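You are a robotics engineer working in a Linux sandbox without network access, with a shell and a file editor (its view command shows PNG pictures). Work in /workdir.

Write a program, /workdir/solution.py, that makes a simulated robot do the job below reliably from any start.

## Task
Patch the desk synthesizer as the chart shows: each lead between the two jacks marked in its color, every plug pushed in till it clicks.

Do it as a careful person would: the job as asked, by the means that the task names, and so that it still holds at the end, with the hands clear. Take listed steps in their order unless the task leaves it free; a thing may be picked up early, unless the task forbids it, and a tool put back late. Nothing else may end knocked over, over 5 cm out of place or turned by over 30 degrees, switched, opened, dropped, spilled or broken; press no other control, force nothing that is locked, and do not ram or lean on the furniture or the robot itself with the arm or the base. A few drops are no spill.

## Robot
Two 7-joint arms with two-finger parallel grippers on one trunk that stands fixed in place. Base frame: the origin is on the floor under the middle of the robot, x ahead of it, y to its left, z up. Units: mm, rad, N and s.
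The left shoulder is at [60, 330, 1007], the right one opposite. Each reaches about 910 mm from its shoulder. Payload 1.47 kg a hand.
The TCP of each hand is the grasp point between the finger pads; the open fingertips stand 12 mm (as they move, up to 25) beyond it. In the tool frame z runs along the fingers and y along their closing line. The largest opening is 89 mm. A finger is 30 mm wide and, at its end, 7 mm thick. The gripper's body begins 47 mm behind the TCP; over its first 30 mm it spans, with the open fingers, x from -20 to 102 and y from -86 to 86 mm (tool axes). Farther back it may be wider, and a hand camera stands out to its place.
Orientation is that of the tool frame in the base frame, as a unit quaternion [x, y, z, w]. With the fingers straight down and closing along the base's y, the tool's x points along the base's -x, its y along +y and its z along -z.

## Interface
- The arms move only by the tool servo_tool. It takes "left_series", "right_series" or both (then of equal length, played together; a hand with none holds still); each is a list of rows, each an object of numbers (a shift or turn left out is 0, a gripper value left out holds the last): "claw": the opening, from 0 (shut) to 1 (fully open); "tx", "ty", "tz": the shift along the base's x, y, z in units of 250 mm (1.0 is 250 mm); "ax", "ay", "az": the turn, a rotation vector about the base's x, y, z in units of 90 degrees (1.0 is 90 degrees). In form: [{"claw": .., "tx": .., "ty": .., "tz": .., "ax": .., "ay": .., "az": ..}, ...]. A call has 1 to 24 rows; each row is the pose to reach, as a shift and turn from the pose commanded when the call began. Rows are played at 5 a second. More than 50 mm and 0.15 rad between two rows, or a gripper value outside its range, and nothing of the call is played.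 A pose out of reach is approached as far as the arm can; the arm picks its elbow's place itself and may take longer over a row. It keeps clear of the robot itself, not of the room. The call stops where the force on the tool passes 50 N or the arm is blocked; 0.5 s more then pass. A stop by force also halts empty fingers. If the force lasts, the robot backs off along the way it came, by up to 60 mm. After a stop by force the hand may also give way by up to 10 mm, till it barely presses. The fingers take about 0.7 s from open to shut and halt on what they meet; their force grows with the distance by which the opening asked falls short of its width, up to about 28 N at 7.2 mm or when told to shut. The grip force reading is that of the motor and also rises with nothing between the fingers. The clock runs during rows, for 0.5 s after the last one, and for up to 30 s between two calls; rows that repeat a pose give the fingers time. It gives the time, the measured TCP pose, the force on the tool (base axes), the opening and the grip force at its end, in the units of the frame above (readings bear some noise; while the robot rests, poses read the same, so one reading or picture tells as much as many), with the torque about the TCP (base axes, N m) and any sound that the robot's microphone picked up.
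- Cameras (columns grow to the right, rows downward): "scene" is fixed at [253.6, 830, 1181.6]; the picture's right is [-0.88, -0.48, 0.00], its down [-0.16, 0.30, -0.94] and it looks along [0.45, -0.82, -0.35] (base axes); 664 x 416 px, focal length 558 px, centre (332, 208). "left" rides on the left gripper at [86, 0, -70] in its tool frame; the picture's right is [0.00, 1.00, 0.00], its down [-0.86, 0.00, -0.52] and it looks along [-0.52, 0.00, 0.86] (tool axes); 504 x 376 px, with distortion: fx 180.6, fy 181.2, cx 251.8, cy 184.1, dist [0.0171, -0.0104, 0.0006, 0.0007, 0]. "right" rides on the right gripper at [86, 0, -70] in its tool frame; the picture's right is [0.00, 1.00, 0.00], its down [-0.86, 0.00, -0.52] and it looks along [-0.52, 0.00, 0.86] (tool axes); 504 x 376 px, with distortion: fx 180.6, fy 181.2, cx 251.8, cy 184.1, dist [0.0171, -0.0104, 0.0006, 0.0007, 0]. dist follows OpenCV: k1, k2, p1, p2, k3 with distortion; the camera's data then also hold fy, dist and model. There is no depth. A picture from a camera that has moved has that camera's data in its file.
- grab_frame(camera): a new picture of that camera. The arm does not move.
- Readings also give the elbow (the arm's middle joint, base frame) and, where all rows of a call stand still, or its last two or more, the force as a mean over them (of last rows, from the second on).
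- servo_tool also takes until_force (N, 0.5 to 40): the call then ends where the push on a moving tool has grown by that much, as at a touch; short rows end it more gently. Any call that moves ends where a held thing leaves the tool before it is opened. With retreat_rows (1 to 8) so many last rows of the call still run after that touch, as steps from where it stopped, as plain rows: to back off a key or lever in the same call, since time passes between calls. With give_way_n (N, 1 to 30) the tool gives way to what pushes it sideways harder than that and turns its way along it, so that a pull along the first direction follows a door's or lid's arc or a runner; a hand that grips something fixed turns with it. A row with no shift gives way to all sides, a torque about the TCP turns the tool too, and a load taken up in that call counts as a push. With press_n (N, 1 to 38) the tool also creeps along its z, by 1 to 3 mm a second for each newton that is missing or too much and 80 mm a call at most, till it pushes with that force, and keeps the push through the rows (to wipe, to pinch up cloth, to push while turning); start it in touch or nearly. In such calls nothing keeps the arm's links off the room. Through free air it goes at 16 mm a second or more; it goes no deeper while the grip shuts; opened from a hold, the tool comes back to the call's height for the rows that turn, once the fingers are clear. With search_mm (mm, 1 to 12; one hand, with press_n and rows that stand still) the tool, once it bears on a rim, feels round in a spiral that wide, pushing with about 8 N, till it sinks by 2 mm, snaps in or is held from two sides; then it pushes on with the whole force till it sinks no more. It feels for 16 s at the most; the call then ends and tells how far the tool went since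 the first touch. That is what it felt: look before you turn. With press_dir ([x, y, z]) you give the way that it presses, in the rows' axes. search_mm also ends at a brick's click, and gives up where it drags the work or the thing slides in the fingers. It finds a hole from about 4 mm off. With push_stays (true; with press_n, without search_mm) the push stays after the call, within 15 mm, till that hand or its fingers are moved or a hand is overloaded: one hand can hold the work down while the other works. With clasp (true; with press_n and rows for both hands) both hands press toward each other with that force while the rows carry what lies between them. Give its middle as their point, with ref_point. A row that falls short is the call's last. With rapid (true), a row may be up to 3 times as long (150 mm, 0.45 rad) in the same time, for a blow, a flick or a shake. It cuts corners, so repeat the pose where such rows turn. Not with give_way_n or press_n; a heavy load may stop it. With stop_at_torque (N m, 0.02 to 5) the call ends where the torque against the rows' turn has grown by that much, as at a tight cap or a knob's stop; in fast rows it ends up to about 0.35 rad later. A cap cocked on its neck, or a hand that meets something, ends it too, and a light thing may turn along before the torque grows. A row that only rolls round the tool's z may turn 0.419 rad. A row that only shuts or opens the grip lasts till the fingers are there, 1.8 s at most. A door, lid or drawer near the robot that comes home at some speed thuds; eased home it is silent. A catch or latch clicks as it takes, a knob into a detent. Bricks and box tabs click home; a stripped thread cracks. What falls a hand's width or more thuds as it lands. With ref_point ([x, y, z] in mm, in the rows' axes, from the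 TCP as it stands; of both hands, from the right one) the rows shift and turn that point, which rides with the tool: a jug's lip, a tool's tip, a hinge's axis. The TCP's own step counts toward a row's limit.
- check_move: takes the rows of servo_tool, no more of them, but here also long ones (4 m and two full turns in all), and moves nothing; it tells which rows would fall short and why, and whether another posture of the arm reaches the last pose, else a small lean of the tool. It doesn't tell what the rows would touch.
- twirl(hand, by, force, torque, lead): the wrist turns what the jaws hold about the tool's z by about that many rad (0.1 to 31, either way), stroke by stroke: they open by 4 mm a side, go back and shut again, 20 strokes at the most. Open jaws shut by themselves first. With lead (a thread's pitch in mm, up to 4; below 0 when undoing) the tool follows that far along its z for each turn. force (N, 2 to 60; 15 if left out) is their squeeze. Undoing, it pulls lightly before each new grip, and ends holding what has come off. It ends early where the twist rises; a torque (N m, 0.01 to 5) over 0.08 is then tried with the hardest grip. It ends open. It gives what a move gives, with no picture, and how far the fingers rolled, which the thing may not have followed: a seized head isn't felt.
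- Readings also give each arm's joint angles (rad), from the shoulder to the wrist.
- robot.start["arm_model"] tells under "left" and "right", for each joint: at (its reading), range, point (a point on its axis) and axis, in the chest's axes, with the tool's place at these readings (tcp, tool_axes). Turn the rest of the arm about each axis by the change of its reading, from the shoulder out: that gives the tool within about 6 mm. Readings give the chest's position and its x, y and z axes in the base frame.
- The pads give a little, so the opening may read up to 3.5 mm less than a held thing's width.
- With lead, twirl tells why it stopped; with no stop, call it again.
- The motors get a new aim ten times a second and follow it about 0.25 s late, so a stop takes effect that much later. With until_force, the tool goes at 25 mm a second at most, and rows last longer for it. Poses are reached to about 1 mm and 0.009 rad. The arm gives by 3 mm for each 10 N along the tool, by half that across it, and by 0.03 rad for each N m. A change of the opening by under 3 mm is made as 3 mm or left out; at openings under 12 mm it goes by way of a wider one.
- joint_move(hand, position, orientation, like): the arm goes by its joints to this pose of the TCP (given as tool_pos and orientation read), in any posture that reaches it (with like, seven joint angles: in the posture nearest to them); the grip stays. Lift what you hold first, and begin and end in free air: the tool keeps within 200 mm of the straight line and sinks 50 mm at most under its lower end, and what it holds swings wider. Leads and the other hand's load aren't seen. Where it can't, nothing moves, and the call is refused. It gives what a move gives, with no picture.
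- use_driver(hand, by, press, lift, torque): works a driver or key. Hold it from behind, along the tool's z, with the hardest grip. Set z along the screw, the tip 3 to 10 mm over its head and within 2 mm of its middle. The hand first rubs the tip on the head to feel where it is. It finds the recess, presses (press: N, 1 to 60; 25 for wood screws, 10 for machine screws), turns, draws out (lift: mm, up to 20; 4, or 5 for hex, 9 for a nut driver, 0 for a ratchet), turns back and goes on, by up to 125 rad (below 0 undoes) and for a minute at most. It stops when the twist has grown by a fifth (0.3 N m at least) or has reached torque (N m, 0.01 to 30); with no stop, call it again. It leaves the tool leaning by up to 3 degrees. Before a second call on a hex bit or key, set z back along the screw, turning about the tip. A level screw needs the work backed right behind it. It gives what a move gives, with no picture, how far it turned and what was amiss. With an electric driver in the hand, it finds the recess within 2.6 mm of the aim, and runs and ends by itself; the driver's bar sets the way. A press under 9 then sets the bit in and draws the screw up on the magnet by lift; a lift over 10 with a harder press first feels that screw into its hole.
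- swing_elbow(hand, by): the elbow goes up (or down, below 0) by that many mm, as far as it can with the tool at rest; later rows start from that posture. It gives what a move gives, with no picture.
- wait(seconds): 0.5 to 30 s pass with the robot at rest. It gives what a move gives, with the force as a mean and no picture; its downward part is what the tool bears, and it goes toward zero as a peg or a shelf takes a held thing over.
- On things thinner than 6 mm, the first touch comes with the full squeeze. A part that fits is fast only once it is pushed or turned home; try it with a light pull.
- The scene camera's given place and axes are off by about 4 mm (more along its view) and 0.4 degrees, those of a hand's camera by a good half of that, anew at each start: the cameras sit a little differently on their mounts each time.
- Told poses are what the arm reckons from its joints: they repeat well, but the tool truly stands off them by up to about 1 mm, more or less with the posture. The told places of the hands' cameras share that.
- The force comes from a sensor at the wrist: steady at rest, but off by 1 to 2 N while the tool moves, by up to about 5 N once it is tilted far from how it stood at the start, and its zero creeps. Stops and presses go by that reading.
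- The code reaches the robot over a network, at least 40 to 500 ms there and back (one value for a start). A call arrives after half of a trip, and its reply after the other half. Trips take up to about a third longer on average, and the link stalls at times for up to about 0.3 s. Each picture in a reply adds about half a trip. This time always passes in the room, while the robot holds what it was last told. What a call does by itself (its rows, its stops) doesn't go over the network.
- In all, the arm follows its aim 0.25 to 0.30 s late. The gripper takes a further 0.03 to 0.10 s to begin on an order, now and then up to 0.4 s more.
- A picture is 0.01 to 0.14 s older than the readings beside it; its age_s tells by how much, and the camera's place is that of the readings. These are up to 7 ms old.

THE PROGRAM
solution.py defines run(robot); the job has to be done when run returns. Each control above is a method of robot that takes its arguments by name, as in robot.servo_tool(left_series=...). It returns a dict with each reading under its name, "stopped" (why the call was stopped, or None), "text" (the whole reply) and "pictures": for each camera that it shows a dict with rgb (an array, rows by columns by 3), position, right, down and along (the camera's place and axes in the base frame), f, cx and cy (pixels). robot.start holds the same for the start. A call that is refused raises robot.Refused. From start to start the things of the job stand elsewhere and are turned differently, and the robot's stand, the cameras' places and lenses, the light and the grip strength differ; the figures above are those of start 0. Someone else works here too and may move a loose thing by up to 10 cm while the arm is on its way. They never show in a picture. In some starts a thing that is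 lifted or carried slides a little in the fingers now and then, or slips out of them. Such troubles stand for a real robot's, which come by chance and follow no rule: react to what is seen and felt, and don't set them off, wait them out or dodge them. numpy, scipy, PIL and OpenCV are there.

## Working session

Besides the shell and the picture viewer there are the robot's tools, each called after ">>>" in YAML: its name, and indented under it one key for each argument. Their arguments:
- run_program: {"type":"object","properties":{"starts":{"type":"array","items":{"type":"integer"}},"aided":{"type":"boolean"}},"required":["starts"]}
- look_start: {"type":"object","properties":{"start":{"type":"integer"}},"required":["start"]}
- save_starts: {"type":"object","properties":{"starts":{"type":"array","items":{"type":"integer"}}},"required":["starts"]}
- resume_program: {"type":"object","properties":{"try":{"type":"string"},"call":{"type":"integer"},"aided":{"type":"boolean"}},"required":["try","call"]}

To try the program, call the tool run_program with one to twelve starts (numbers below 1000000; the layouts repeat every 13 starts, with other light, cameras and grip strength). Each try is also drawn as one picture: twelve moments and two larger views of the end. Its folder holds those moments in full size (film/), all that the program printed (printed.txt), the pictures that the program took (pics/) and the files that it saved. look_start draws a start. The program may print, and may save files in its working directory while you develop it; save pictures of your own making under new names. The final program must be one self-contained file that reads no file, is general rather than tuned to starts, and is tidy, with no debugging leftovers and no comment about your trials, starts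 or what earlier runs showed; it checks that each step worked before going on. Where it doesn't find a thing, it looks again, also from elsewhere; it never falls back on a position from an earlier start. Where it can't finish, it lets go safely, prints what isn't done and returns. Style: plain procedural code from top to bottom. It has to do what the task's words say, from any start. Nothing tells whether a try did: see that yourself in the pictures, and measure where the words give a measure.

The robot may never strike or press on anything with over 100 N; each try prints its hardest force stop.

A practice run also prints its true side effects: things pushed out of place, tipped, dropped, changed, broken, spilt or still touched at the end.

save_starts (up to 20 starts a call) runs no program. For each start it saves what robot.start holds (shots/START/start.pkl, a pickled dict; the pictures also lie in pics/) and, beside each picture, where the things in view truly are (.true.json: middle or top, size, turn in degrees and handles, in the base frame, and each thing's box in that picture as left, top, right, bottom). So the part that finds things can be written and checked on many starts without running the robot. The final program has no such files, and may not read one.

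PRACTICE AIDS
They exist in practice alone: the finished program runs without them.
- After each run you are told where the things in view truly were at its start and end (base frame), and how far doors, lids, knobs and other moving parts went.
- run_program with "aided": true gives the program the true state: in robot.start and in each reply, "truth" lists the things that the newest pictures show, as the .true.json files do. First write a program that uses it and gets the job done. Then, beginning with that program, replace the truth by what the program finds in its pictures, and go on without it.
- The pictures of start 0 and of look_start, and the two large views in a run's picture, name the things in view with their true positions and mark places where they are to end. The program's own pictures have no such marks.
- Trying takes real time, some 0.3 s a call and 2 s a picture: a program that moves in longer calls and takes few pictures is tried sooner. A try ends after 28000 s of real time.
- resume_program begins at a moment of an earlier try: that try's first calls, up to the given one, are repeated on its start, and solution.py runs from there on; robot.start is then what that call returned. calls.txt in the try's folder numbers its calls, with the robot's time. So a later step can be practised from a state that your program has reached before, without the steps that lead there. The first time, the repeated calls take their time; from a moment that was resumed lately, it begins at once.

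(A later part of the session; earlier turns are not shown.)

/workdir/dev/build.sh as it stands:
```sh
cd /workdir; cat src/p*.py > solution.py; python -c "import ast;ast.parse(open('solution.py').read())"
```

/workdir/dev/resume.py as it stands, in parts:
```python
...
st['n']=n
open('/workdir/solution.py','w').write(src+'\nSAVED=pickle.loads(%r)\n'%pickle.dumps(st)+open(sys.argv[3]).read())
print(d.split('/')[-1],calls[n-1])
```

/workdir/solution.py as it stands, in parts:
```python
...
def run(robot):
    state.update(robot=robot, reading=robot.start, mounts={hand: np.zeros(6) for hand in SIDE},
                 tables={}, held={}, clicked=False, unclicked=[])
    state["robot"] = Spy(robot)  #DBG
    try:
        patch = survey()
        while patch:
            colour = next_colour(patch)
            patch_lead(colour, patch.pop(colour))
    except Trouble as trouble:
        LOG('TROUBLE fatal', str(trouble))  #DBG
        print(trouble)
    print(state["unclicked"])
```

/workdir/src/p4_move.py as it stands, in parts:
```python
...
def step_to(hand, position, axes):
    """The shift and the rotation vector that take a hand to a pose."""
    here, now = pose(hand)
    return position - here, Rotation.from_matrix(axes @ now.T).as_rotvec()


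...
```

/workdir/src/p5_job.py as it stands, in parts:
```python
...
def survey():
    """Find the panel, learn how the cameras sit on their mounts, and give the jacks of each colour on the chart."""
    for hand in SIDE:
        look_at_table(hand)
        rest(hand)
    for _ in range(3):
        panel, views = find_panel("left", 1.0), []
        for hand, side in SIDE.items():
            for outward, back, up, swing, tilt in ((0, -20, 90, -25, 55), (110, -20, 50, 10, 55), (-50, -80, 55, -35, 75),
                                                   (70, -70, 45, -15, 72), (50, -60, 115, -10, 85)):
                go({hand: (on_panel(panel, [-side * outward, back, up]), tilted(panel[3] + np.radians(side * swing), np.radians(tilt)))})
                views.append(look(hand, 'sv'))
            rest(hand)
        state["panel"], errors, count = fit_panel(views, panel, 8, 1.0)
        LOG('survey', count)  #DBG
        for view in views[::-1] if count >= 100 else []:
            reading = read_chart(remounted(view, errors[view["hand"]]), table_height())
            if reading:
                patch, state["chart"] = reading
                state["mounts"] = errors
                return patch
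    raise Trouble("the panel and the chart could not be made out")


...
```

>>> run_program:
  starts: [0,2,3,5,6,8,11,12]
  aided: true

```text
start 0: the program ran to its end; ended at 19 s after 8 calls; force stops 0; side effects: none; picture: runs/030_start0/film.png
truly, at the start (base frame, mm): red patch lead middle [697.0, 275.0, 743.0]; red plug middle [804.0, 279.0, 746.0], turned -99.0 degrees; red plug middle [798.0, 239.0, 746.0], turned -99.0 degrees; blue patch lead middle [739.0, -392.0, 743.0]; blue plug middle [829.0, -352.0, 746.0], turned -70.0 degrees; green patch lead middle [617.0, 174.0, 743.0]; green plug middle [713.0, 221.0, 746.0], turned -75.0 degrees; green plug middle [723.0, 182.0, 746.0], turned -75.0 degrees; yellow patch lead middle [617.0, -297.0, 743.0]; yellow plug middle [722.0, -319.0, 746.0], turned -91.0 degrees; orange patch lead middle [613.0, 339.0, 743.0]; orange plug middle [705.0, 393.0, 746.0], turned -70.0 degrees; orange plug middle [719.0, 356.0, 746.0], turned -70.0 degrees; purple patch lead middle [570.0, -378.0, 743.0]; purple plug middle [677.0, -369.0, 746.0], turned -96.0 degrees; purple plug middle [673.0, -409.0, 746.0], turned -96.0 degrees
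truly, at the end (base frame, mm): red patch lead middle [697.0, 275.0, 743.0]; red plug middle [804.0, 279.0, 746.0], turned -99.0 degrees; red plug middle [798.0, 239.0, 746.0], turned -99.0 degrees; blue patch lead middle [739.0, -392.0, 743.0]; blue plug middle [816.0, -314.0, 746.0], turned -70.0 degrees; blue plug middle [829.0, -352.0, 746.0], turned -70.0 degrees; green patch lead middle [617.0, 174.0, 743.0]; green plug middle [713.0, 221.0, 746.0], turned -75.0 degrees; green plug middle [723.0, 182.0, 746.0], turned -75.0 degrees; yellow patch lead middle [617.0, -297.0, 743.0]; yellow plug middle [723.0, -279.0, 746.0], turned -91.0 degrees; yellow plug middle [722.0, -319.0, 746.0], turned -91.0 degrees; orange patch lead middle [613.0, 339.0, 743.0]; orange plug middle [705.0, 393.0, 746.0], turned -70.0 degrees; orange plug middle [719.0, 356.0, 746.0], turned -70.0 degrees; purple patch lead middle [570.0, -378.0, 743.0]
truly, parts that move: oscillator knob turns from 0 (shut) to 270 (open) degrees: 0 at the start, 0 to 0 on the way, 0 at the end
a hand could not get to its place
[]

start 2: the program ran to its end; ended at 22 s after 8 calls; force stops 0; side effects: none; picture: runs/030_start2/film.png
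truly, at the start (base frame, mm): red patch lead middle [617.0, 180.0, 744.0]; red plug middle [705.0, 243.0, 746.0], turned -63.0 degrees; red plug middle [720.0, 201.0, 746.0], turned -67.0 degrees; blue patch lead middle [739.0, -426.0, 743.0]; blue plug middle [846.0, -426.0, 746.0], turned -101.0 degrees; blue plug middle [839.0, -466.0, 746.0], turned -101.0 degrees; green patch lead middle [659.0, 189.0, 744.0]; green plug middle [760.0, 149.0, 746.0], turned -121.0 degrees; green plug middle [736.0, 119.0, 746.0], turned -123.0 degrees; yellow patch lead middle [644.0, -345.0, 743.0]; yellow plug middle [754.0, -335.0, 746.0], turned -94.0 degrees; yellow plug middle [743.0, -375.0, 746.0], turned -95.0 degrees; orange patch lead middle [503.0, 379.0, 742.0]; orange plug middle [607.0, 355.0, 746.0], turned -114.0 degrees; orange plug middle [591.0, 318.0, 746.0], turned -114.0 degrees; purple patch lead middle [558.0, -411.0, 743.0]
truly, at the end (base frame, mm): red patch lead middle [617.0, 180.0, 744.0]; red plug middle [705.0, 243.0, 746.0], turned -63.0 degrees; red plug middle [720.0, 201.0, 746.0], turned -67.0 degrees; blue patch lead middle [739.0, -426.0, 743.0]; blue plug middle [846.0, -426.0, 746.0], turned -101.0 degrees; blue plug middle [839.0, -466.0, 746.0], turned -101.0 degrees; green patch lead middle [659.0, 189.0, 744.0]; green plug middle [760.0, 149.0, 746.0], turned -121.0 degrees; green plug middle [736.0, 119.0, 746.0], turned -123.0 degrees; yellow patch lead middle [644.0, -345.0, 743.0]; yellow plug middle [754.0, -335.0, 746.0], turned -94.0 degrees; yellow plug middle [743.0, -375.0, 746.0], turned -95.0 degrees; orange patch lead middle [503.0, 379.0, 742.0]; orange plug middle [607.0, 355.0, 746.0], turned -114.0 degrees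; orange plug middle [591.0, 318.0, 746.0], turned -114.0 degrees; purple patch lead middle [558.0, -411.0, 743.0]
a hand could not get to its place
[]

start 3: the program ran to its end; ended at 7 s after 3 calls; force stops 0; side effects: none; picture: runs/030_start3/film.png
truly, at the start (base frame, mm): red patch lead middle [693.0, 405.0, 744.0]; red plug middle [797.0, 412.0, 746.0], turned -97.0 degrees; red plug middle [797.0, 378.0, 746.0], turned -96.0 degrees; blue patch lead middle [713.0, -221.0, 743.0]; blue plug middle [820.0, -219.0, 746.0], turned -100.0 degrees; blue plug middle [813.0, -259.0, 746.0], turned -100.0 degrees; green patch lead middle [628.0, 276.0, 743.0]; green plug middle [719.0, 331.0, 746.0], turned -70.0 degrees; green plug middle [733.0, 293.0, 746.0], turned -70.0 degrees; yellow patch lead middle [601.0, -219.0, 743.0]; yellow plug middle [699.0, -177.0, 746.0], turned -79.0 degrees; yellow plug middle [708.0, -217.0, 746.0], turned -76.0 degrees; orange patch lead middle [598.0, 436.0, 743.0]; orange plug middle [687.0, 506.0, 746.0], turned -63.0 degrees; orange plug middle [695.0, 461.0, 747.0], turned -55.0 degrees; purple patch lead middle [614.0, -314.0, 743.0]
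truly, at the end (base frame, mm): red patch lead middle [693.0, 405.0, 744.0]; red plug middle [797.0, 412.0, 746.0], turned -97.0 degrees; red plug middle [797.0, 378.0, 746.0], turned -96.0 degrees; blue patch lead middle [713.0, -221.0, 743.0]; blue plug middle [820.0, -219.0, 746.0], turned -100.0 degrees; blue plug middle [813.0, -259.0, 746.0], turned -100.0 degrees; green patch lead middle [628.0, 276.0, 743.0]; green plug middle [719.0, 331.0, 746.0], turned -70.0 degrees; green plug middle [733.0, 293.0, 746.0], turned -70.0 degrees; yellow patch lead middle [601.0, -219.0, 743.0]; yellow plug middle [699.0, -177.0, 746.0], turned -79.0 degrees; yellow plug middle [708.0, -217.0, 746.0], turned -76.0 degrees; orange patch lead middle [598.0, 436.0, 743.0]; orange plug middle [687.0, 506.0, 746.0], turned -63.0 degrees; orange plug middle [695.0, 461.0, 747.0], turned -55.0 degrees; purple patch lead middle [614.0, -314.0, 743.0]
a hand could not get to its place
[]

start 5: the program ran to its end; ended at 8 s after 3 calls; force stops 0; side effects: none; picture: runs/030_start5/film.png
truly, at the start (base frame, mm): red patch lead middle [584.0, 282.0, 746.0]; red plug middle [682.0, 273.0, 746.0], turned 93.0 degrees; red plug middle [671.0, 224.0, 746.0], turned 53.0 degrees; blue patch lead middle [719.0, -439.0, 743.0]; blue plug middle [819.0, -477.0, 746.0], turned -121.0 degrees; blue plug middle [798.0, -511.0, 746.0], turned -121.0 degrees; green patch lead middle [656.0, 216.0, 743.0]; green plug middle [760.0, 188.0, 746.0], turned -116.0 degrees; green plug middle [740.0, 153.0, 746.0], turned -114.0 degrees; yellow patch lead middle [564.0, -351.0, 743.0]; yellow plug middle [667.0, -322.0, 746.0], turned -85.0 degrees; yellow plug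 middle [670.0, -362.0, 746.0], turned -85.0 degrees; orange patch lead middle [590.0, 264.0, 746.0]; orange plug middle [663.0, 339.0, 746.0], turned -58.0 degrees; orange plug middle [695.0, 301.0, 746.0], turned -63.0 degrees; purple patch lead middle [666.0, -378.0, 744.0]
truly, at the end (base frame, mm): red patch lead middle [584.0, 282.0, 746.0]; red plug middle [682.0, 273.0, 746.0], turned 93.0 degrees; red plug middle [671.0, 224.0, 746.0], turned 53.0 degrees; blue patch lead middle [719.0, -439.0, 743.0]; blue plug middle [819.0, -477.0, 746.0], turned -121.0 degrees; blue plug middle [798.0, -511.0, 746.0], turned -121.0 degrees; green patch lead middle [656.0, 216.0, 743.0]; green plug middle [760.0, 188.0, 746.0], turned -116.0 degrees; green plug middle [740.0, 153.0, 746.0], turned -114.0 degrees; yellow patch lead middle [564.0, -351.0, 743.0]; yellow plug middle [667.0, -322.0, 746.0], turned -85.0 degrees; yellow plug middle [670.0, -362.0, 746.0], turned -85.0 degrees; orange patch lead middle [590.0, 264.0, 746.0]; orange plug middle [663.0, 339.0, 746.0], turned -58.0 degrees; orange plug middle [695.0, 301.0, 746.0], turned -63.0 degrees; purple patch lead middle [666.0, -378.0, 744.0]
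a hand could not get to its place
[]

start 6: the program ran to its end; ended at 6 s after 3 calls; force stops 0; side effects: none; picture: runs/030_start6/film.png
truly, at the start (base frame, mm): red patch lead middle [686.0, 297.0, 743.0]; red plug middle [783.0, 345.0, 746.0], turned -74.0 degrees; red plug middle [792.0, 305.0, 746.0], turned -74.0 degrees; blue patch lead middle [697.0, -376.0, 743.0]; blue plug middle [801.0, -404.0, 746.0], turned -119.0 degrees; blue plug middle [782.0, -439.0, 746.0], turned -119.0 degrees; green patch lead middle [646.0, 203.0, 751.0]; green plug middle [743.0, 243.0, 746.0], turned 114.0 degrees; green plug middle [746.0, 219.0, 746.0], turned 96.0 degrees; yellow patch lead middle [711.0, -255.0, 743.0]; yellow plug middle [818.0, -250.0, 746.0], turned -98.0 degrees; yellow plug middle [812.0, -290.0, 746.0], turned -98.0 degrees; orange patch lead middle [624.0, 441.0, 743.0]; orange plug middle [727.0, 410.0, 746.0], turned -118.0 degrees; orange plug middle [708.0, 375.0, 746.0], turned -118.0 degrees; purple patch lead middle [571.0, -285.0, 743.0]
truly, at the end (base frame, mm): red patch lead middle [686.0, 297.0, 743.0]; red plug middle [783.0, 345.0, 746.0], turned -74.0 degrees; red plug middle [792.0, 305.0, 746.0], turned -74.0 degrees; blue patch lead middle [697.0, -376.0, 743.0]; blue plug middle [801.0, -404.0, 746.0], turned -119.0 degrees; blue plug middle [782.0, -439.0, 746.0], turned -119.0 degrees; green patch lead middle [646.0, 203.0, 751.0]; green plug middle [743.0, 243.0, 746.0], turned 114.0 degrees; green plug middle [746.0, 219.0, 746.0], turned 96.0 degrees; yellow patch lead middle [711.0, -255.0, 743.0]; yellow plug middle [818.0, -250.0, 746.0], turned -98.0 degrees; yellow plug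 middle [812.0, -290.0, 746.0], turned -98.0 degrees; orange patch lead middle [624.0, 441.0, 743.0]; orange plug middle [727.0, 410.0, 746.0], turned -118.0 degrees; orange plug middle [708.0, 375.0, 746.0], turned -118.0 degrees; purple patch lead middle [571.0, -285.0, 743.0]
a hand could not get to its place
[]

start 8: the program ran to its end; ended at 7 s after 3 calls; force stops 0; side effects: none; picture: runs/030_start8/film.png
truly, at the start (base frame, mm): red patch lead middle [768.0, 152.0, 743.0]; red plug middle [827.0, 146.0, 746.0], turned -56.0 degrees; red plug middle [849.0, 112.0, 746.0], turned -56.0 degrees; blue patch lead middle [737.0, -472.0, 744.0]; blue plug middle [840.0, -512.0, 746.0], turned -123.0 degrees; blue plug middle [804.0, -553.0, 746.0], turned -125.0 degrees; green patch lead middle [630.0, 118.0, 743.0]; green plug middle [721.0, 174.0, 746.0], turned -69.0 degrees; green plug middle [735.0, 137.0, 746.0], turned -69.0 degrees; yellow patch lead middle [644.0, -336.0, 743.0]; yellow plug middle [751.0, -330.0, 746.0], turned -97.0 degrees; yellow plug middle [746.0, -369.0, 746.0], turned -97.0 degrees; orange patch lead middle [756.0, 347.0, 743.0]; orange plug middle [855.0, 306.0, 746.0], turned -124.0 degrees; orange plug middle [833.0, 272.0, 746.0], turned -124.0 degrees; purple patch lead middle [706.0, -440.0, 743.0]
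truly, at the end (base frame, mm): red patch lead middle [768.0, 152.0, 743.0]; red plug middle [827.0, 146.0, 746.0], turned -56.0 degrees; red plug middle [849.0, 112.0, 746.0], turned -56.0 degrees; blue patch lead middle [737.0, -472.0, 744.0]; blue plug middle [840.0, -512.0, 746.0], turned -123.0 degrees; blue plug middle [804.0, -553.0, 746.0], turned -125.0 degrees; green patch lead middle [630.0, 118.0, 743.0]; green plug middle [721.0, 174.0, 746.0], turned -69.0 degrees; green plug middle [735.0, 137.0, 746.0], turned -69.0 degrees; yellow patch lead middle [644.0, -336.0, 743.0]; yellow plug middle [751.0, -330.0, 746.0], turned -97.0 degrees; yellow plug middle [746.0, -369.0, 746.0], turned -97.0 degrees; orange patch lead middle [756.0, 347.0, 743.0]; orange plug middle [855.0, 306.0, 746.0], turned -124.0 degrees; orange plug middle [833.0, 272.0, 746.0], turned -124.0 degrees; purple patch lead middle [706.0, -440.0, 743.0]
a hand could not get to its place
[]

start 11: the program ran to its end; ended at 6 s after 3 calls; force stops 0; side effects: none; picture: runs/030_start11/film.png
truly, at the start (base frame, mm): red patch lead middle [705.0, 251.0, 743.0]; red plug middle [811.0, 263.0, 746.0], turned -95.0 degrees; red plug middle [808.0, 223.0, 746.0], turned -95.0 degrees; blue patch lead middle [767.0, -477.0, 747.0]; blue plug middle [873.0, -489.0, 746.0], turned -109.0 degrees; blue plug middle [860.0, -527.0, 746.0], turned -109.0 degrees; green patch lead middle [650.0, 121.0, 743.0]; green plug middle [744.0, 171.0, 746.0], turned -73.0 degrees; green plug middle [755.0, 132.0, 746.0], turned -73.0 degrees; yellow patch lead middle [707.0, -413.0, 743.0]; yellow plug middle [792.0, -350.0, 746.0], turned -62.0 degrees; yellow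 plug middle [811.0, -385.0, 746.0], turned -62.0 degrees; orange patch lead middle [506.0, 299.0, 742.0]; orange plug middle [609.0, 328.0, 746.0], turned -85.0 degrees; orange plug middle [613.0, 288.0, 746.0], turned -85.0 degrees; purple patch lead middle [633.0, -496.0, 743.0]
truly, at the end (base frame, mm): red patch lead middle [705.0, 251.0, 743.0]; red plug middle [811.0, 263.0, 746.0], turned -95.0 degrees; red plug middle [808.0, 223.0, 746.0], turned -95.0 degrees; blue patch lead middle [767.0, -477.0, 747.0]; blue plug middle [873.0, -489.0, 746.0], turned -109.0 degrees; blue plug middle [860.0, -527.0, 746.0], turned -109.0 degrees; green patch lead middle [650.0, 121.0, 743.0]; green plug middle [744.0, 171.0, 746.0], turned -73.0 degrees; green plug middle [755.0, 132.0, 746.0], turned -73.0 degrees; yellow patch lead middle [707.0, -413.0, 743.0]; yellow plug middle [792.0, -350.0, 746.0], turned -62.0 degrees; yellow plug middle [811.0, -385.0, 746.0], turned -62.0 degrees; orange patch lead middle [506.0, 299.0, 742.0]; orange plug middle [609.0, 328.0, 746.0], turned -85.0 degrees; orange plug middle [613.0, 288.0, 746.0], turned -85.0 degrees; purple patch lead middle [633.0, -496.0, 743.0]
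a hand could not get to its place
[]

start 12: the program ran to its end; ended at 21 s after 9 calls; force stops 0; side effects: none; picture: runs/030_start12/film.png
truly, at the start (base frame, mm): red patch lead middle [547.0, 206.0, 743.0]; red plug middle [651.0, 224.0, 746.0], turned -91.0 degrees; red plug middle [651.0, 184.0, 746.0], turned -91.0 degrees; blue patch lead middle [598.0, -449.0, 743.0]; blue plug middle [699.0, -484.0, 746.0], turned -120.0 degrees; blue plug middle [679.0, -519.0, 746.0], turned -120.0 degrees; green patch lead middle [690.0, 141.0, 743.0]; green plug middle [787.0, 185.0, 746.0], turned -77.0 degrees; green plug middle [796.0, 146.0, 746.0], turned -77.0 degrees; yellow patch lead middle [633.0, -338.0, 743.0]; yellow plug middle [740.0, -329.0, 746.0], turned -96.0 degrees; yellow plug middle [736.0, -369.0, 746.0], turned -96.0 degrees; orange patch lead middle [508.0, 355.0, 742.0]; orange plug middle [615.0, 345.0, 746.0], turned -106.0 degrees; orange plug middle [604.0, 307.0, 746.0], turned -106.0 degrees; purple patch lead middle [689.0, -512.0, 747.0]
truly, at the end (base frame, mm): red patch lead middle [547.0, 206.0, 743.0]; red plug middle [651.0, 224.0, 746.0], turned -91.0 degrees; red plug middle [651.0, 184.0, 746.0], turned -91.0 degrees; blue patch lead middle [598.0, -449.0, 743.0]; blue plug middle [699.0, -484.0, 746.0], turned -120.0 degrees; blue plug middle [679.0, -519.0, 746.0], turned -120.0 degrees; green patch lead middle [690.0, 141.0, 743.0]; green plug middle [787.0, 185.0, 746.0], turned -77.0 degrees; green plug middle [796.0, 146.0, 746.0], turned -77.0 degrees; yellow patch lead middle [633.0, -338.0, 743.0]; yellow plug middle [740.0, -329.0, 746.0], turned -96.0 degrees; yellow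 plug middle [736.0, -369.0, 746.0], turned -96.0 degrees; orange patch lead middle [508.0, 355.0, 742.0]; orange plug middle [615.0, 345.0, 746.0], turned -106.0 degrees; orange plug middle [604.0, 307.0, 746.0], turned -106.0 degrees; purple patch lead middle [689.0, -512.0, 747.0]
a hand could not get to its place
[]
```

```bash
cd /workdir && for s in 0 3 12; do echo == $s; cut -c1-330 runs/030_start$s/log.txt; cat runs/030_start$s/calls.txt | cut -c1-200; done; grep -n "def survey" -A28 src_v1/p5_job.py; grep -n "def look_at_table" -A12 src_v1/p5_job.py;  grep -n "def to_table\|def rest\|def take_post" -A14 src_v1/p4_move.py; head -12 runs/029_start0/calls.txt | cut -c1-220
```

```text
== 0
   8.9 posture left [0.611, 0.038, -0.635, 2.328, 0.183, 0.176, -0.187] [121.9, 325.0, 1297.8]
   9.7 look 1 left table
  12.4 posture left [0.024, 0.396, -0.464, 2.536, -1.033, -1.415, 0.304] [216.9, 350.0, 1258.9]
  17.7 short [(array([150.3, 142.5, -52.7]), array([ 5.44080278e-01,  7.52165626e-04, -1.71795837e+00]))] [[-2.555, -1.485, 0.958, 2.026, 1.506, 2.346, 3.06]]
  18.8 short [(array([150.8, 140.9, -51.6]), array([ 5.39695967e-01,  7.52165626e-04, -1.71934074e+00]))] [[-2.67, -1.639, 0.857, 2.03, 1.63, 2.524, 3.06]]
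  18.8 TROUBLE fatal a hand could not get to its place
1 5.4 s servo_tool
2 8.9 s servo_tool
3 9.7 s servo_tool
4 9.8 s grab_frame
5 12.4 s joint_move
6 16.9 s servo_tool
7 17.7 s servo_tool
8 18.8 s servo_tool
== 3
   5.7 short [(array([ 171.2, -162. ,  -57.4]), array([-0.51665194, -0.00297615,  1.6310745 ]))] [[-2.663, -1.545, 0.902, 2.051, 1.531, 2.447, 3.06]]
   7.0 short [(array([ 171.5, -161.4,  -57.1]), array([-5.16950057e-01, -1.33520162e-04,  1.63201566e+00]))] [[-2.691, -1.581, 0.878, 2.051, 1.56, 2.491, 3.058]]
   7.0 TROUBLE fatal a hand could not get to its place
1 4.7 s servo_tool
2 5.7 s servo_tool
3 7.0 s servo_tool
== 12
   8.9 posture left [0.246, 0.031, -0.274, 2.334, 0.127, 0.168, -0.143] [122.0, 329.1, 1298.1]
   9.8 look 1 left table
  12.4 posture left [-0.003, 0.387, -0.44, 2.536, -1.042, -1.403, 0.297] [215.0, 353.1, 1260.1]
  18.8 short [(array([ 124.9, -102.6,  -38.7]), array([-6.00838180e-01,  6.92966310e-04,  1.90561525e+00]))] [[2.405, -1.641, -0.895, 2.068, -1.602, 2.416, -3.06]]
  20.9 short [(array([ 125.7, -101.8,  -35.1]), array([-0.59401078, -0.0068188 ,  1.9076631 ]))] [[2.44, -1.695, -0.866, 2.072, -1.641, 2.47, -3.063]]
  20.9 TROUBLE fatal a hand could not get to its place
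1 5.5 s servo_tool
2 8.9 s servo_tool
3 9.8 s servo_tool
4 9.8 s grab_frame
5 12.4 s joint_move
6 17.1 s servo_tool
7 18.8 s servo_tool
8 20.0 s servo_tool
9 20.9 s servo_tool
8:def survey():
9-    """Find the panel, learn how the cameras sit on their mounts, and read the chart."""
10-    for hand in SIDE:
11-        rest(hand)
12-    go({"left": (np.array([640.0, 20.0, 920.0]), tilted(np.radians(-28), np.radians(62)))})
13-    views = [look("left", 'sv')]
14-    panel = search_panel(views[0])
15-    panel, _, _ = fit_panel(views, panel, 10, 1.0)
16-    for hand, side in SIDE.items():
17-        for outward, back, up, swing, tilt in ((0, -20, 90, -25, 55), (110, -20, 50, 10, 55), (-50, -80, 55, -35, 75), (70, -70, 45, -15, 72), (50, -60, 115, -10, 85)):
18-            go({hand: (on_panel(panel, [-side * outward, back, up]), tilted(panel[3] + np.radians(side * swing), np.radians(tilt)))})
19-            views.append(look(hand, 'sv'))
20-            LOG(state["reading"][hand + "_joint angles"])  #DBG
21-        rest(hand)
22-    state["panel"], state["mounts"], _ = fit_panel(views, panel, 8, 1.0)
23-    for view in (views[5], views[-1]):
24-        reading = read_chart(remounted(view, state["mounts"][view["hand"]]), state["panel"][2] - PANEL_RISE)
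25-        if reading:
26-            patch, state["chart"] = reading
27-            return patch
28-    raise Trouble("the chart could not be read")
29-
30-
31-def table_height():
32-    return state["panel"][2] - PANEL_RISE
33-
34-
35-def pinching_pose(spot, direction, tilt):
36-    """The pose in which the fingertips stand on the table on both sides of a cable."""
98:def rest_pose(hand):
99-    return np.array([540.0, 300.0 * SIDE[hand], 980.0]), tilted(-0.6 * SIDE[hand], LEVEL_TILT)
100-
101-
102:def take_posture(hand, position, axes, like):
103-    """Bring an empty hand to a pose, with its wrist bent the way it is in the posture like."""
104-    joints = state["reading"][hand + "_joint angles"]
105-    if joints[5] * like[5] < 0 or abs(joints[4]) > 1.4:
106-        call("joint_move", hand=hand, position=position.tolist(), like=like, orientation=Rotation.from_matrix(axes).as_quat().tolist())
107-    else:
108-        go({hand: (position, axes)}, speed=240)
109-    LOG('posture', hand, state["reading"][hand + "_joint angles"], state["reading"][hand + "_elbow"])  #DBG
110-
111-
112:def rest(hand):
113-    """Bring an empty hand to its side, elbow and wrist raised: from there the level hand reaches the whole panel."""
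114-    take_posture(hand, *rest_pose(hand), WRIST_RAISED)
115-    if state["reading"][hand + "_elbow"][2] < 1200:
116-        call("swing_elbow", hand=hand, by=150)
117-        LOG('elbow', hand, state["reading"][hand + "_joint angles"], state["reading"][hand + "_elbow"])  #DBG
1 4.1 s joint_move
2 7.9 s joint_move
3 11.2 s servo_tool
4 11.2 s grab_frame
5 13.9 s servo_tool
6 14.0 s grab_frame
7 16.5 s servo_tool
8 16.6 s grab_frame
9 19.4 s servo_tool
10 19.5 s grab_frame
11 21.5 s servo_tool
12 21.6 s grab_frame
```

```bash
cd /workdir && python - <<'E'
p='src/p4_move.py'; s=open(p).read()
s=s.replace("if joints[5] * like[5] < 0 or abs(joints[4]) > 1.4:","if joints[5] * like[5] < 0 or abs(joints[4]) > 1.4 or np.linalg.norm(step_to(hand, position, axes)[1]) > 2.2:")
open(p,'w').write(s)
E
sh dev/build.sh; python - <<'E'
import subprocess
s=open('/workdir/solution.py').read()
s=s.replace("        while patch:\n","        print(patch)\n        while False:\n")
open('/workdir/solution.py','w').write(s)
E
```

```text
(no output)
```

>>> run_program:
  starts: [3]
  aided: true

```text
start 3: the program ran to its end; ended at 57 s after 32 calls; force stops 0; side effects: none; picture: runs/031_start3/film.png
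truly, at the start (base frame, mm): red patch lead middle [693.0, 405.0, 744.0]; red plug middle [797.0, 412.0, 746.0], turned -97.0 degrees; red plug middle [797.0, 378.0, 746.0], turned -96.0 degrees; blue patch lead middle [713.0, -221.0, 743.0]; blue plug middle [820.0, -219.0, 746.0], turned -100.0 degrees; blue plug middle [813.0, -259.0, 746.0], turned -100.0 degrees; green patch lead middle [628.0, 276.0, 743.0]; green plug middle [719.0, 331.0, 746.0], turned -70.0 degrees; green plug middle [733.0, 293.0, 746.0], turned -70.0 degrees; yellow patch lead middle [601.0, -219.0, 743.0]; yellow plug middle [699.0, -177.0, 746.0], turned -79.0 degrees; yellow plug middle [708.0, -217.0, 746.0], turned -76.0 degrees; orange patch lead middle [598.0, 436.0, 743.0]; orange plug middle [687.0, 506.0, 746.0], turned -63.0 degrees; orange plug middle [695.0, 461.0, 747.0], turned -55.0 degrees; purple patch lead middle [614.0, -314.0, 743.0]
truly, at the end (base frame, mm): red patch lead middle [693.0, 405.0, 744.0]; red plug middle [797.0, 412.0, 746.0], turned -97.0 degrees; red plug middle [797.0, 378.0, 746.0], turned -96.0 degrees; blue patch lead middle [713.0, -221.0, 743.0]; blue plug middle [820.0, -219.0, 746.0], turned -100.0 degrees; blue plug middle [813.0, -259.0, 746.0], turned -100.0 degrees; green patch lead middle [628.0, 276.0, 743.0]; green plug middle [719.0, 331.0, 746.0], turned -70.0 degrees; green plug middle [733.0, 293.0, 746.0], turned -70.0 degrees; yellow patch lead middle [601.0, -219.0, 743.0]; yellow plug middle [699.0, -177.0, 746.0], turned -79.0 degrees; yellow plug middle [708.0, -217.0, 746.0], turned -76.0 degrees; orange patch lead middle [598.0, 436.0, 743.0]; orange plug middle [687.0, 506.0, 746.0], turned -63.0 degrees; orange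 plug middle [695.0, 461.0, 747.0], turned -55.0 degrees; purple patch lead middle [614.0, -314.0, 743.0]
{'red': [np.int64(1), np.int64(9)], 'orange': [np.int64(7), np.int64(13)], 'yellow': [np.int64(11), np.int64(12)], 'green': [np.int64(5), np.int64(6)], 'blue': [np.int64(0), np.int64(4)], 'purple': [np.int64(8), np.int64(10)]}
[]
```

```bash
cd /workdir && cut -c1-250 runs/031_start3/log.txt
```

```text
   3.7 posture left [-0.086, 0.03, 0.058, 2.332, 0.098, 0.173, -0.12] [121.1, 331.9, 1298.1]
   4.8 look 1 left table
   8.1 posture left [-0.003, 0.391, -0.438, 2.532, -1.044, -1.408, 0.3] [216.1, 353.0, 1260.1]
  12.3 posture right [-0.033, 0.028, 0.003, 2.335, 0.086, 0.169, -0.113] [120.9, -332.0, 1298.0]
  13.4 look 2 right table
  16.7 posture right [0.002, 0.391, -0.443, 2.536, -1.042, -1.408, 0.304] [216.0, -352.0, 1259.9]
  19.8 look 3 left panel
  19.8 design [680.0, 55.0, 796.7, -0.07] 1.85
  19.8 panel [683.39, 54.02, 796.08] -3.3 [0.01, -0.02, -0.41] [0.08, 0.2, -0.1] [0.0, 0.0, 0.0] [0.0, 0.0, 0.0] [20] 0.08
  23.2 look 4 left sv
  26.4 look 5 left sv
  29.9 look 6 left sv
  32.5 look 7 left sv
  34.8 look 8 left sv
  37.7 posture left [0.229, 0.459, -0.681, 2.52, -1.009, -1.499, 0.37] [229.9, 324.0, 1250.9]
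  41.7 look 9 right sv
  44.8 look 10 right sv
  48.4 look 11 right sv
  50.9 look 12 right sv
  53.2 look 13 right sv
  56.9 posture right [0.389, 0.532, -0.848, 2.51, -0.967, -1.574, 0.433] [239.9, -299.0, 1241.8]
  56.9 panel [680.36, 51.82, 796.65] -3.8 [2.47, 1.0, -1.88] [0.13, -0.03, -0.54] [1.35, -0.33, 1.95] [0.16, -0.18, -0.03] [13, 8, 13, 23, 8, 14, 9, 13, 20, 12] 0.17
  56.9 survey 129
  56.9 design [919.0, 84.0, 892.45, -0.14] 1.95
  56.9 chart [919.0, 81.0, 892.45, -0.17, 0.52] [[1.0, 1.0, 1.0, 1.0, 1.0, 1.0], [0.9700000286102295, 1.0, 1.0, 0.9900000095367432, 1.0, 1.0], [0.0, 0.0, 0.0, 0.0, 0.0, 0.0]]
```

```bash
cd /workdir && sed -i 's/if count >= 100 else/if count >= 70 else/' src/p5_job.py && sh dev/build.sh
```

```text
(no output)
```

>>> run_program:
  starts: [0,2,3,5,6,8,11,12]
  aided: true

```text
start 0: the program ran to its end; ended at 1108 s after 771 calls; force stops 0; side effects: none; picture: runs/032_start0/film.png
truly, at the start (base frame, mm): red patch lead middle [697.0, 275.0, 743.0]; red plug middle [804.0, 279.0, 746.0], turned -99.0 degrees; red plug middle [798.0, 239.0, 746.0], turned -99.0 degrees; blue patch lead middle [739.0, -392.0, 743.0]; blue plug middle [829.0, -352.0, 746.0], turned -70.0 degrees; green patch lead middle [617.0, 174.0, 743.0]; green plug middle [713.0, 221.0, 746.0], turned -75.0 degrees; green plug middle [723.0, 182.0, 746.0], turned -75.0 degrees; yellow patch lead middle [617.0, -297.0, 743.0]; yellow plug middle [722.0, -319.0, 746.0], turned -91.0 degrees; orange patch lead middle [613.0, 339.0, 743.0]; orange plug middle [705.0, 393.0, 746.0], turned -70.0 degrees; orange plug middle [719.0, 356.0, 746.0], turned -70.0 degrees; purple patch lead middle [570.0, -378.0, 743.0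]; purple plug middle [677.0, -369.0, 746.0], turned -96.0 degrees; purple plug middle [673.0, -409.0, 746.0], turned -96.0 degrees
truly, at the end (base frame, mm): red patch lead middle [456.0, -1.0, 728.0]; red plug middle [578.0, 42.0, 747.0], turned 112.0 degrees; red plug middle [508.0, 10.0, 755.0], turned 75.0 degrees; blue patch lead middle [742.0, 36.0, 877.0]; blue plug middle [726.0, 85.0, 808.0], turned 2.0 degrees; blue plug middle [674.0, 43.0, 808.0], turned -73.0 degrees; green patch lead middle [738.0, -12.0, 870.0]; green plug middle [668.0, 9.0, 808.0], turned -127.0 degrees; green plug middle [702.0, -49.0, 808.0], turned -127.0 degrees; yellow patch lead middle [597.0, -301.0, 744.0]; orange patch lead middle [686.0, -101.0, 891.0]; orange plug middle [662.0, -24.0, 809.0], turned -124.0 degrees; orange plug middle [639.0, -158.0, 808.0], turned -110.0 degrees; purple patch lead middle [694.0, -87.0, 894.0]; purple plug middle [650.0, -91.0, 808.0], turned 116.0 degrees; purple plug middle [656.0, -58.0, 808.0], turned 85.0 degrees
truly, parts that move: oscillator knob turns from 0 (shut) to 270 (open) degrees: 0 at the start, 0 to 0 on the way, 0 at the end; amplifier knob turns from 0 (shut) to 270 (open) degrees: 0 at the start, 0 to 0 on the way, 0 at the end; filter knob turns from 0 (shut) to 270 (open) degrees: 0 at the start, 0 to 0 on the way, 0 at the end; envelope knob turns from 0 (shut) to 270 (open) degrees: 0 at the start, 0 to 0 on the way, 0 at the end; wobble knob turns from 0 (shut) to 270 (open) degrees: 0 at the start, 0 to 0 on the way, 0 at the end
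red lead: the synthesizer is not where it was
red lead: the synthesizer is not where it was
red lead: the synthesizer is not where it was
red lead: the synthesizer is not where it was
red lead: the synthesizer is not where it was
red lead: the synthesizer is not where it was
red lead: the synthesizer is not where it was
yellow lead: the synthesizer is not where it was
yellow lead: the synthesizer is not where it was
yellow lead: the synthesizer is not where it was
yellow lead: the synthesizer is not where it was
yellow lead: the synthesizer is not where it was
yellow lead: the synthesizer is not where it was
yellow lead: the synthesizer is not where it was
[]

start 2: the program ran to its end; ended at 634 s after 396 calls; force stops 0; side effects: sy yellow lead is still touched; picture: runs/032_start2/film.png
truly, at the start (base frame, mm): red patch lead middle [617.0, 180.0, 744.0]; red plug middle [705.0, 243.0, 746.0], turned -63.0 degrees; red plug middle [720.0, 201.0, 746.0], turned -67.0 degrees; blue patch lead middle [739.0, -426.0, 743.0]; blue plug middle [846.0, -426.0, 746.0], turned -101.0 degrees; blue plug middle [839.0, -466.0, 746.0], turned -101.0 degrees; green patch lead middle [659.0, 189.0, 744.0]; green plug middle [760.0, 149.0, 746.0], turned -121.0 degrees; green plug middle [736.0, 119.0, 746.0], turned -123.0 degrees; yellow patch lead middle [644.0, -345.0, 743.0]; yellow plug middle [754.0, -335.0, 746.0], turned -94.0 degrees; yellow plug middle [743.0, -375.0, 746.0], turned -95.0 degrees; orange patch lead middle [503.0, 379.0, 742.0]; orange plug middle [607.0, 355.0, 746.0], turned -114.0 degrees; orange plug middle [591.0, 318.0, 746.0], turned -114.0 degrees; purple patch lead middle [558.0, -411.0, 743.0]
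truly, at the end (base frame, mm): red patch lead middle [686.0, -66.0, 880.0]; red plug middle [640.0, 42.0, 809.0], turned -124.0 degrees; red plug middle [678.0, -180.0, 808.0], turned -119.0 degrees; blue patch lead middle [708.0, -17.0, 882.0]; blue plug middle [638.0, -26.0, 808.0], turned 118.0 degrees; blue plug middle [683.0, 24.0, 808.0], turned 102.0 degrees; green patch lead middle [708.0, -76.0, 858.0]; green plug middle [637.0, -60.0, 808.0], turned -121.0 degrees; green plug middle [679.0, -112.0, 808.0], turned -117.0 degrees; yellow patch lead middle [700.0, -277.0, 1015.0]; yellow plug middle [698.0, -278.0, 863.0], turned 96.0 degrees; yellow plug middle [701.0, -232.0, 982.0], turned 81.0 degrees; orange patch lead middle [503.0, 379.0, 742.0]; orange plug middle [607.0, 355.0, 746.0], turned -114.0 degrees; orange plug middle [591.0, 318.0, 746.0], turned -114.0 degrees; purple patch lead middle [558.0, -411.0, 743.0]
green lead: the fingers missed the cable
green lead: the fingers missed the cable
green lead: the fingers missed the cable
yellow lead: the synthesizer is not where it was
the synthesizer is not to be seen
[]

start 3: the program ran to its end; ended at 1295 s after 762 calls; force stops 0; side effects: none; picture: runs/032_start3/film.png
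truly, at the start (base frame, mm): red patch lead middle [693.0, 405.0, 744.0]; red plug middle [797.0, 412.0, 746.0], turned -97.0 degrees; red plug middle [797.0, 378.0, 746.0], turned -96.0 degrees; blue patch lead middle [713.0, -221.0, 743.0]; blue plug middle [820.0, -219.0, 746.0], turned -100.0 degrees; blue plug middle [813.0, -259.0, 746.0], turned -100.0 degrees; green patch lead middle [628.0, 276.0, 743.0]; green plug middle [719.0, 331.0, 746.0], turned -70.0 degrees; green plug middle [733.0, 293.0, 746.0], turned -70.0 degrees; yellow patch lead middle [601.0, -219.0, 743.0]; yellow plug middle [699.0, -177.0, 746.0], turned -79.0 degrees; yellow plug middle [708.0, -217.0, 746.0], turned -76.0 degrees; orange patch lead middle [598.0, 436.0, 743.0]; orange plug middle [687.0, 506.0, 746.0], turned -63.0 degrees; orange plug middle [695.0, 461.0, 747.0], turned -55.0 degrees; purple patch lead middle [614.0, -314.0, 743.0]
truly, at the end (base frame, mm): red patch lead middle [680.0, 97.0, 876.0]; red plug middle [638.0, 209.0, 808.0], turned -115.0 degrees; red plug middle [667.0, -14.0, 808.0], turned -115.0 degrees; blue patch lead middle [709.0, 147.0, 866.0]; blue plug middle [634.0, 141.0, 808.0], turned 129.0 degrees; blue plug middle [681.0, 189.0, 808.0], turned 116.0 degrees; green patch lead middle [708.0, 92.0, 857.0]; green plug middle [672.0, 53.0, 808.0], turned 65.0 degrees; green plug middle [631.0, 107.0, 808.0], turned 56.0 degrees; yellow patch lead middle [582.0, -342.0, 744.0]; yellow plug middle [665.0, -352.0, 747.0], turned -103.0 degrees; orange patch lead middle [659.0, -3.0, 894.0]; orange plug middle [621.0, -63.0, 808.0], turned 62.0 degrees; orange plug middle [629.0, 73.0, 808.0], turned 57.0 degrees; purple patch lead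 middle [672.0, 6.0, 883.0]; purple plug middle [627.0, 39.0, 808.0], turned -61.0 degrees
red lead: the synthesizer is not where it was
red lead: the synthesizer is not where it was
red lead: the synthesizer is not where it was
yellow lead: the synthesizer is not where it was
yellow lead: the synthesizer is not where it was
yellow lead: the synthesizer is not where it was
yellow lead: the synthesizer is not where it was
yellow lead: the synthesizer is not where it was
yellow lead: the synthesizer is not where it was
yellow lead: the synthesizer is not where it was
[]

start 5: the program ran to its end; ended at 620 s after 432 calls; force stops 0; side effects: sy yellow lead is still touched; picture: runs/032_start5/film.png
truly, at the start (base frame, mm): red patch lead middle [584.0, 282.0, 746.0]; red plug middle [682.0, 273.0, 746.0], turned 93.0 degrees; red plug middle [671.0, 224.0, 746.0], turned 53.0 degrees; blue patch lead middle [719.0, -439.0, 743.0]; blue plug middle [819.0, -477.0, 746.0], turned -121.0 degrees; blue plug middle [798.0, -511.0, 746.0], turned -121.0 degrees; green patch lead middle [656.0, 216.0, 743.0]; green plug middle [760.0, 188.0, 746.0], turned -116.0 degrees; green plug middle [740.0, 153.0, 746.0], turned -114.0 degrees; yellow patch lead middle [564.0, -351.0, 743.0]; yellow plug middle [667.0, -322.0, 746.0], turned -85.0 degrees; yellow plug middle [670.0, -362.0, 746.0], turned -85.0 degrees; orange patch lead middle [590.0, 264.0, 746.0]; orange plug middle [663.0, 339.0, 746.0], turned -58.0 degrees; orange plug middle [695.0, 301.0, 746.0], turned -63.0 degrees; purple patch lead middle [666.0, -378.0, 744.0]
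truly, at the end (base frame, mm): red patch lead middle [578.0, 267.0, 757.0]; red plug middle [682.0, 265.0, 746.0], turned -4.0 degrees; red plug middle [680.0, 252.0, 747.0], turned -7.0 degrees; blue patch lead middle [772.0, -9.0, 875.0]; blue plug middle [698.0, -7.0, 808.0], turned 116.0 degrees; blue plug middle [750.0, 37.0, 808.0], turned 111.0 degrees; green patch lead middle [763.0, -61.0, 870.0]; green plug middle [693.0, -40.0, 809.0], turned -128.0 degrees; green plug middle [728.0, -97.0, 808.0], turned -126.0 degrees; yellow patch lead middle [729.0, -266.0, 1015.0]; yellow plug middle [730.0, -217.0, 980.0], turned -97.0 degrees; yellow plug middle [729.0, -270.0, 864.0], turned -84.0 degrees; orange patch lead middle [589.0, 267.0, 744.0]; orange plug middle [663.0, 340.0, 746.0], turned -60.0 degrees; orange plug middle [695.0, 301.0, 746.0], turned -63.0 degrees; purple patch lead middle [666.0, -377.0, 743.0]
red lead: the fingers missed the cable
red lead: the fingers missed the cable
red lead: the fingers missed the cable
red lead: the lead is not to be seen on the table
red lead: the lead is not to be seen on the table
red lead: the lead is not to be seen on the table
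red lead: the lead is not to be seen on the table
yellow lead: the synthesizer is not where it was
the synthesizer is not to be seen
[]

start 6: the program ran to its end; ended at 1094 s after 778 calls; force stops 0; side effects: none; picture: runs/032_start6/film.png
truly, at the start (base frame, mm): red patch lead middle [686.0, 297.0, 743.0]; red plug middle [783.0, 345.0, 746.0], turned -74.0 degrees; red plug middle [792.0, 305.0, 746.0], turned -74.0 degrees; blue patch lead middle [697.0, -376.0, 743.0]; blue plug middle [801.0, -404.0, 746.0], turned -119.0 degrees; blue plug middle [782.0, -439.0, 746.0], turned -119.0 degrees; green patch lead middle [646.0, 203.0, 751.0]; green plug middle [743.0, 243.0, 746.0], turned 114.0 degrees; green plug middle [746.0, 219.0, 746.0], turned 96.0 degrees; yellow patch lead middle [711.0, -255.0, 743.0]; yellow plug middle [818.0, -250.0, 746.0], turned -98.0 degrees; yellow plug middle [812.0, -290.0, 746.0], turned -98.0 degrees; orange patch lead middle [624.0, 441.0, 743.0]; orange plug middle [727.0, 410.0, 746.0], turned -118.0 degrees; orange plug middle [708.0, 375.0, 746.0], turned -118.0 degrees; purple patch lead middle [571.0, -285.0, 743.0]
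truly, at the end (base frame, mm): red patch lead middle [690.0, 333.0, 744.0]; red plug middle [718.0, 214.0, 748.0], turned 17.0 degrees; red plug middle [683.0, 263.0, 746.0], turned -18.0 degrees; blue patch lead middle [732.0, 90.0, 871.0]; blue plug middle [658.0, 86.0, 808.0], turned 129.0 degrees; blue plug middle [708.0, 130.0, 808.0], turned 102.0 degrees; green patch lead middle [694.0, -8.0, 852.0]; green plug middle [689.0, -5.0, 808.0], turned 58.0 degrees; green plug middle [594.0, -33.0, 763.0], turned 2.0 degrees; yellow patch lead middle [617.0, -328.0, 744.0]; yellow plug middle [665.0, -220.0, 746.0], turned 163.0 degrees; yellow plug middle [674.0, -310.0, 746.0], turned 87.0 degrees; orange patch lead middle [673.0, -58.0, 893.0]; orange plug middle [648.0, 18.0, 808.0], turned -130.0 degrees; orange plug middle [630.0, -116.0, 808.0], turned -132.0 degrees; purple patch lead middle [685.0, -49.0, 884.0]
green lead: the synthesizer is not where it was
red lead: the robot refused joint_move: it found no way there; nothing moved
red lead: the synthesizer is not where it was
red lead: the synthesizer is not where it was
red lead: the synthesizer is not where it was
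red lead: the synthesizer is not where it was
red lead: the synthesizer is not where it was
red lead: the synthesizer is not where it was
yellow lead: the robot refused joint_move: it found no way there; nothing moved
yellow lead: the synthesizer is not where it was
yellow lead: the synthesizer is not where it was
yellow lead: the synthesizer is not where it was
yellow lead: the synthesizer is not where it was
yellow lead: the synthesizer is not where it was
yellow lead: the synthesizer is not where it was
[]

start 8: the program ran to its end; ended at 663 s after 446 calls; force stops 0; side effects: sy yellow lead is still touched; picture: runs/032_start8/film.png
truly, at the start (base frame, mm): red patch lead middle [768.0, 152.0, 743.0]; red plug middle [827.0, 146.0, 746.0], turned -56.0 degrees; red plug middle [849.0, 112.0, 746.0], turned -56.0 degrees; blue patch lead middle [737.0, -472.0, 744.0]; blue plug middle [840.0, -512.0, 746.0], turned -123.0 degrees; blue plug middle [804.0, -553.0, 746.0], turned -125.0 degrees; green patch lead middle [630.0, 118.0, 743.0]; green plug middle [721.0, 174.0, 746.0], turned -69.0 degrees; green plug middle [735.0, 137.0, 746.0], turned -69.0 degrees; yellow patch lead middle [644.0, -336.0, 743.0]; yellow plug middle [751.0, -330.0, 746.0], turned -97.0 degrees; yellow plug middle [746.0, -369.0, 746.0], turned -97.0 degrees; orange patch lead middle [756.0, 347.0, 743.0]; orange plug middle [855.0, 306.0, 746.0], turned -124.0 degrees; orange plug middle [833.0, 272.0, 746.0], turned -124.0 degrees; purple patch lead middle [706.0, -440.0, 743.0]
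truly, at the end (base frame, mm): red patch lead middle [669.0, 15.0, 866.0]; red plug middle [676.0, 61.0, 805.0], turned -78.0 degrees; red plug middle [665.0, 44.0, 802.0], turned 23.0 degrees; blue patch lead middle [703.0, -13.0, 879.0]; blue plug middle [683.0, 34.0, 808.0], turned 26.0 degrees; blue plug middle [632.0, -10.0, 808.0], turned -109.0 degrees; green patch lead middle [696.0, -54.0, 871.0]; green plug middle [664.0, -100.0, 808.0], turned 67.0 degrees; green plug middle [628.0, -44.0, 808.0], turned 52.0 degrees; yellow patch lead middle [655.0, -32.0, 1164.0]; yellow plug middle [654.0, -36.0, 1015.0], turned 105.0 degrees; yellow plug middle [652.0, 16.0, 1124.0], turned 88.0 degrees; orange patch lead middle [756.0, 347.0, 743.0]; orange plug middle [855.0, 306.0, 746.0], turned -124.0 degrees; orange plug middle [833.0, 272.0, 746.0], turned -124.0 degrees; purple patch lead middle [701.0, -437.0, 743.0]
green lead: the fingers missed the cable
red lead: the fingers missed the cable
red lead: the synthesizer is not where it was
red lead: the synthesizer is not where it was
red lead: the synthesizer is not where it was
red lead: the synthesizer is not where it was
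red lead: the synthesizer is not where it was
red lead: the synthesizer is not where it was
yellow lead: the robot refused joint_move: it found no way there; nothing moved
the synthesizer is not to be seen
[]

start 11: the program ran to its end; ended at 1042 s after 697 calls; force stops 0; side effects: none; picture: runs/032_start11/film.png
truly, at the start (base frame, mm): red patch lead middle [705.0, 251.0, 743.0]; red plug middle [811.0, 263.0, 746.0], turned -95.0 degrees; red plug middle [808.0, 223.0, 746.0], turned -95.0 degrees; blue patch lead middle [767.0, -477.0, 747.0]; blue plug middle [873.0, -489.0, 746.0], turned -109.0 degrees; blue plug middle [860.0, -527.0, 746.0], turned -109.0 degrees; green patch lead middle [650.0, 121.0, 743.0]; green plug middle [744.0, 171.0, 746.0], turned -73.0 degrees; green plug middle [755.0, 132.0, 746.0], turned -73.0 degrees; yellow patch lead middle [707.0, -413.0, 743.0]; yellow plug middle [792.0, -350.0, 746.0], turned -62.0 degrees; yellow plug middle [811.0, -385.0, 746.0], turned -62.0 degrees; orange patch lead middle [506.0, 299.0, 742.0]; orange plug middle [609.0, 328.0, 746.0], turned -85.0 degrees; orange plug middle [613.0, 288.0, 746.0], turned -85.0 degrees; purple patch lead middle [633.0, -496.0, 743.0]
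truly, at the end (base frame, mm): red patch lead middle [661.0, -57.0, 877.0]; red plug middle [604.0, 45.0, 808.0], turned -123.0 degrees; red plug middle [660.0, -173.0, 808.0], turned -114.0 degrees; blue patch lead middle [674.0, -11.0, 879.0]; blue plug middle [649.0, 31.0, 808.0], turned -67.0 degrees; blue plug middle [608.0, -22.0, 808.0], turned -63.0 degrees; green patch lead middle [685.0, -63.0, 868.0]; green plug middle [657.0, -105.0, 808.0], turned 74.0 degrees; green plug middle [610.0, -56.0, 808.0], turned 51.0 degrees; yellow patch lead middle [590.0, -341.0, 763.0]; orange patch lead middle [655.0, -158.0, 889.0]; orange plug middle [612.0, -90.0, 808.0], turned -133.0 degrees; orange plug middle [620.0, -226.0, 808.0], turned -88.0 degrees; purple patch lead middle [665.0, -150.0, 882.0]; purple plug middle [616.0, -158.0, 808.0], turned 126.0 degrees; purple plug middle [614.0, -124.0, 808.0], turned 114.0 degrees
red lead: the synthesizer is not where it was
yellow lead: the synthesizer is not where it was
yellow lead: the synthesizer is not where it was
yellow lead: the synthesizer is not where it was
yellow lead: the synthesizer is not where it was
yellow lead: the synthesizer is not where it was
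yellow lead: the synthesizer is not where it was
yellow lead: the synthesizer is not where it was
[]

start 12: the program ran to its end; ended at 28 s after 16 calls; force stops 0; side effects: none; picture: runs/032_start12/film.png
truly, at the start (base frame, mm): red patch lead middle [547.0, 206.0, 743.0]; red plug middle [651.0, 224.0, 746.0], turned -91.0 degrees; red plug middle [651.0, 184.0, 746.0], turned -91.0 degrees; blue patch lead middle [598.0, -449.0, 743.0]; blue plug middle [699.0, -484.0, 746.0], turned -120.0 degrees; blue plug middle [679.0, -519.0, 746.0], turned -120.0 degrees; green patch lead middle [690.0, 141.0, 743.0]; green plug middle [787.0, 185.0, 746.0], turned -77.0 degrees; green plug middle [796.0, 146.0, 746.0], turned -77.0 degrees; yellow patch lead middle [633.0, -338.0, 743.0]; yellow plug middle [740.0, -329.0, 746.0], turned -96.0 degrees; yellow plug middle [736.0, -369.0, 746.0], turned -96.0 degrees; orange patch lead middle [508.0, 355.0, 742.0]; orange plug middle [615.0, 345.0, 746.0], turned -106.0 degrees; orange plug middle [604.0, 307.0, 746.0], turned -106.0 degrees; purple patch lead middle [689.0, -512.0, 747.0]
truly, at the end (base frame, mm): red patch lead middle [547.0, 206.0, 743.0]; red plug middle [651.0, 224.0, 746.0], turned -91.0 degrees; red plug middle [651.0, 184.0, 746.0], turned -91.0 degrees; blue patch lead middle [598.0, -449.0, 743.0]; blue plug middle [699.0, -484.0, 746.0], turned -120.0 degrees; blue plug middle [679.0, -519.0, 746.0], turned -120.0 degrees; green patch lead middle [690.0, 141.0, 743.0]; green plug middle [787.0, 185.0, 746.0], turned -77.0 degrees; green plug middle [796.0, 146.0, 746.0], turned -77.0 degrees; yellow patch lead middle [633.0, -338.0, 743.0]; yellow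 plug middle [740.0, -329.0, 746.0], turned -96.0 degrees; yellow plug middle [736.0, -369.0, 746.0], turned -96.0 degrees; orange patch lead middle [508.0, 355.0, 742.0]; orange plug middle [615.0, 345.0, 746.0], turned -106.0 degrees; orange plug middle [604.0, 307.0, 746.0], turned -106.0 degrees; purple patch lead middle [689.0, -512.0, 747.0]
the synthesizer is not to be seen
[]
```

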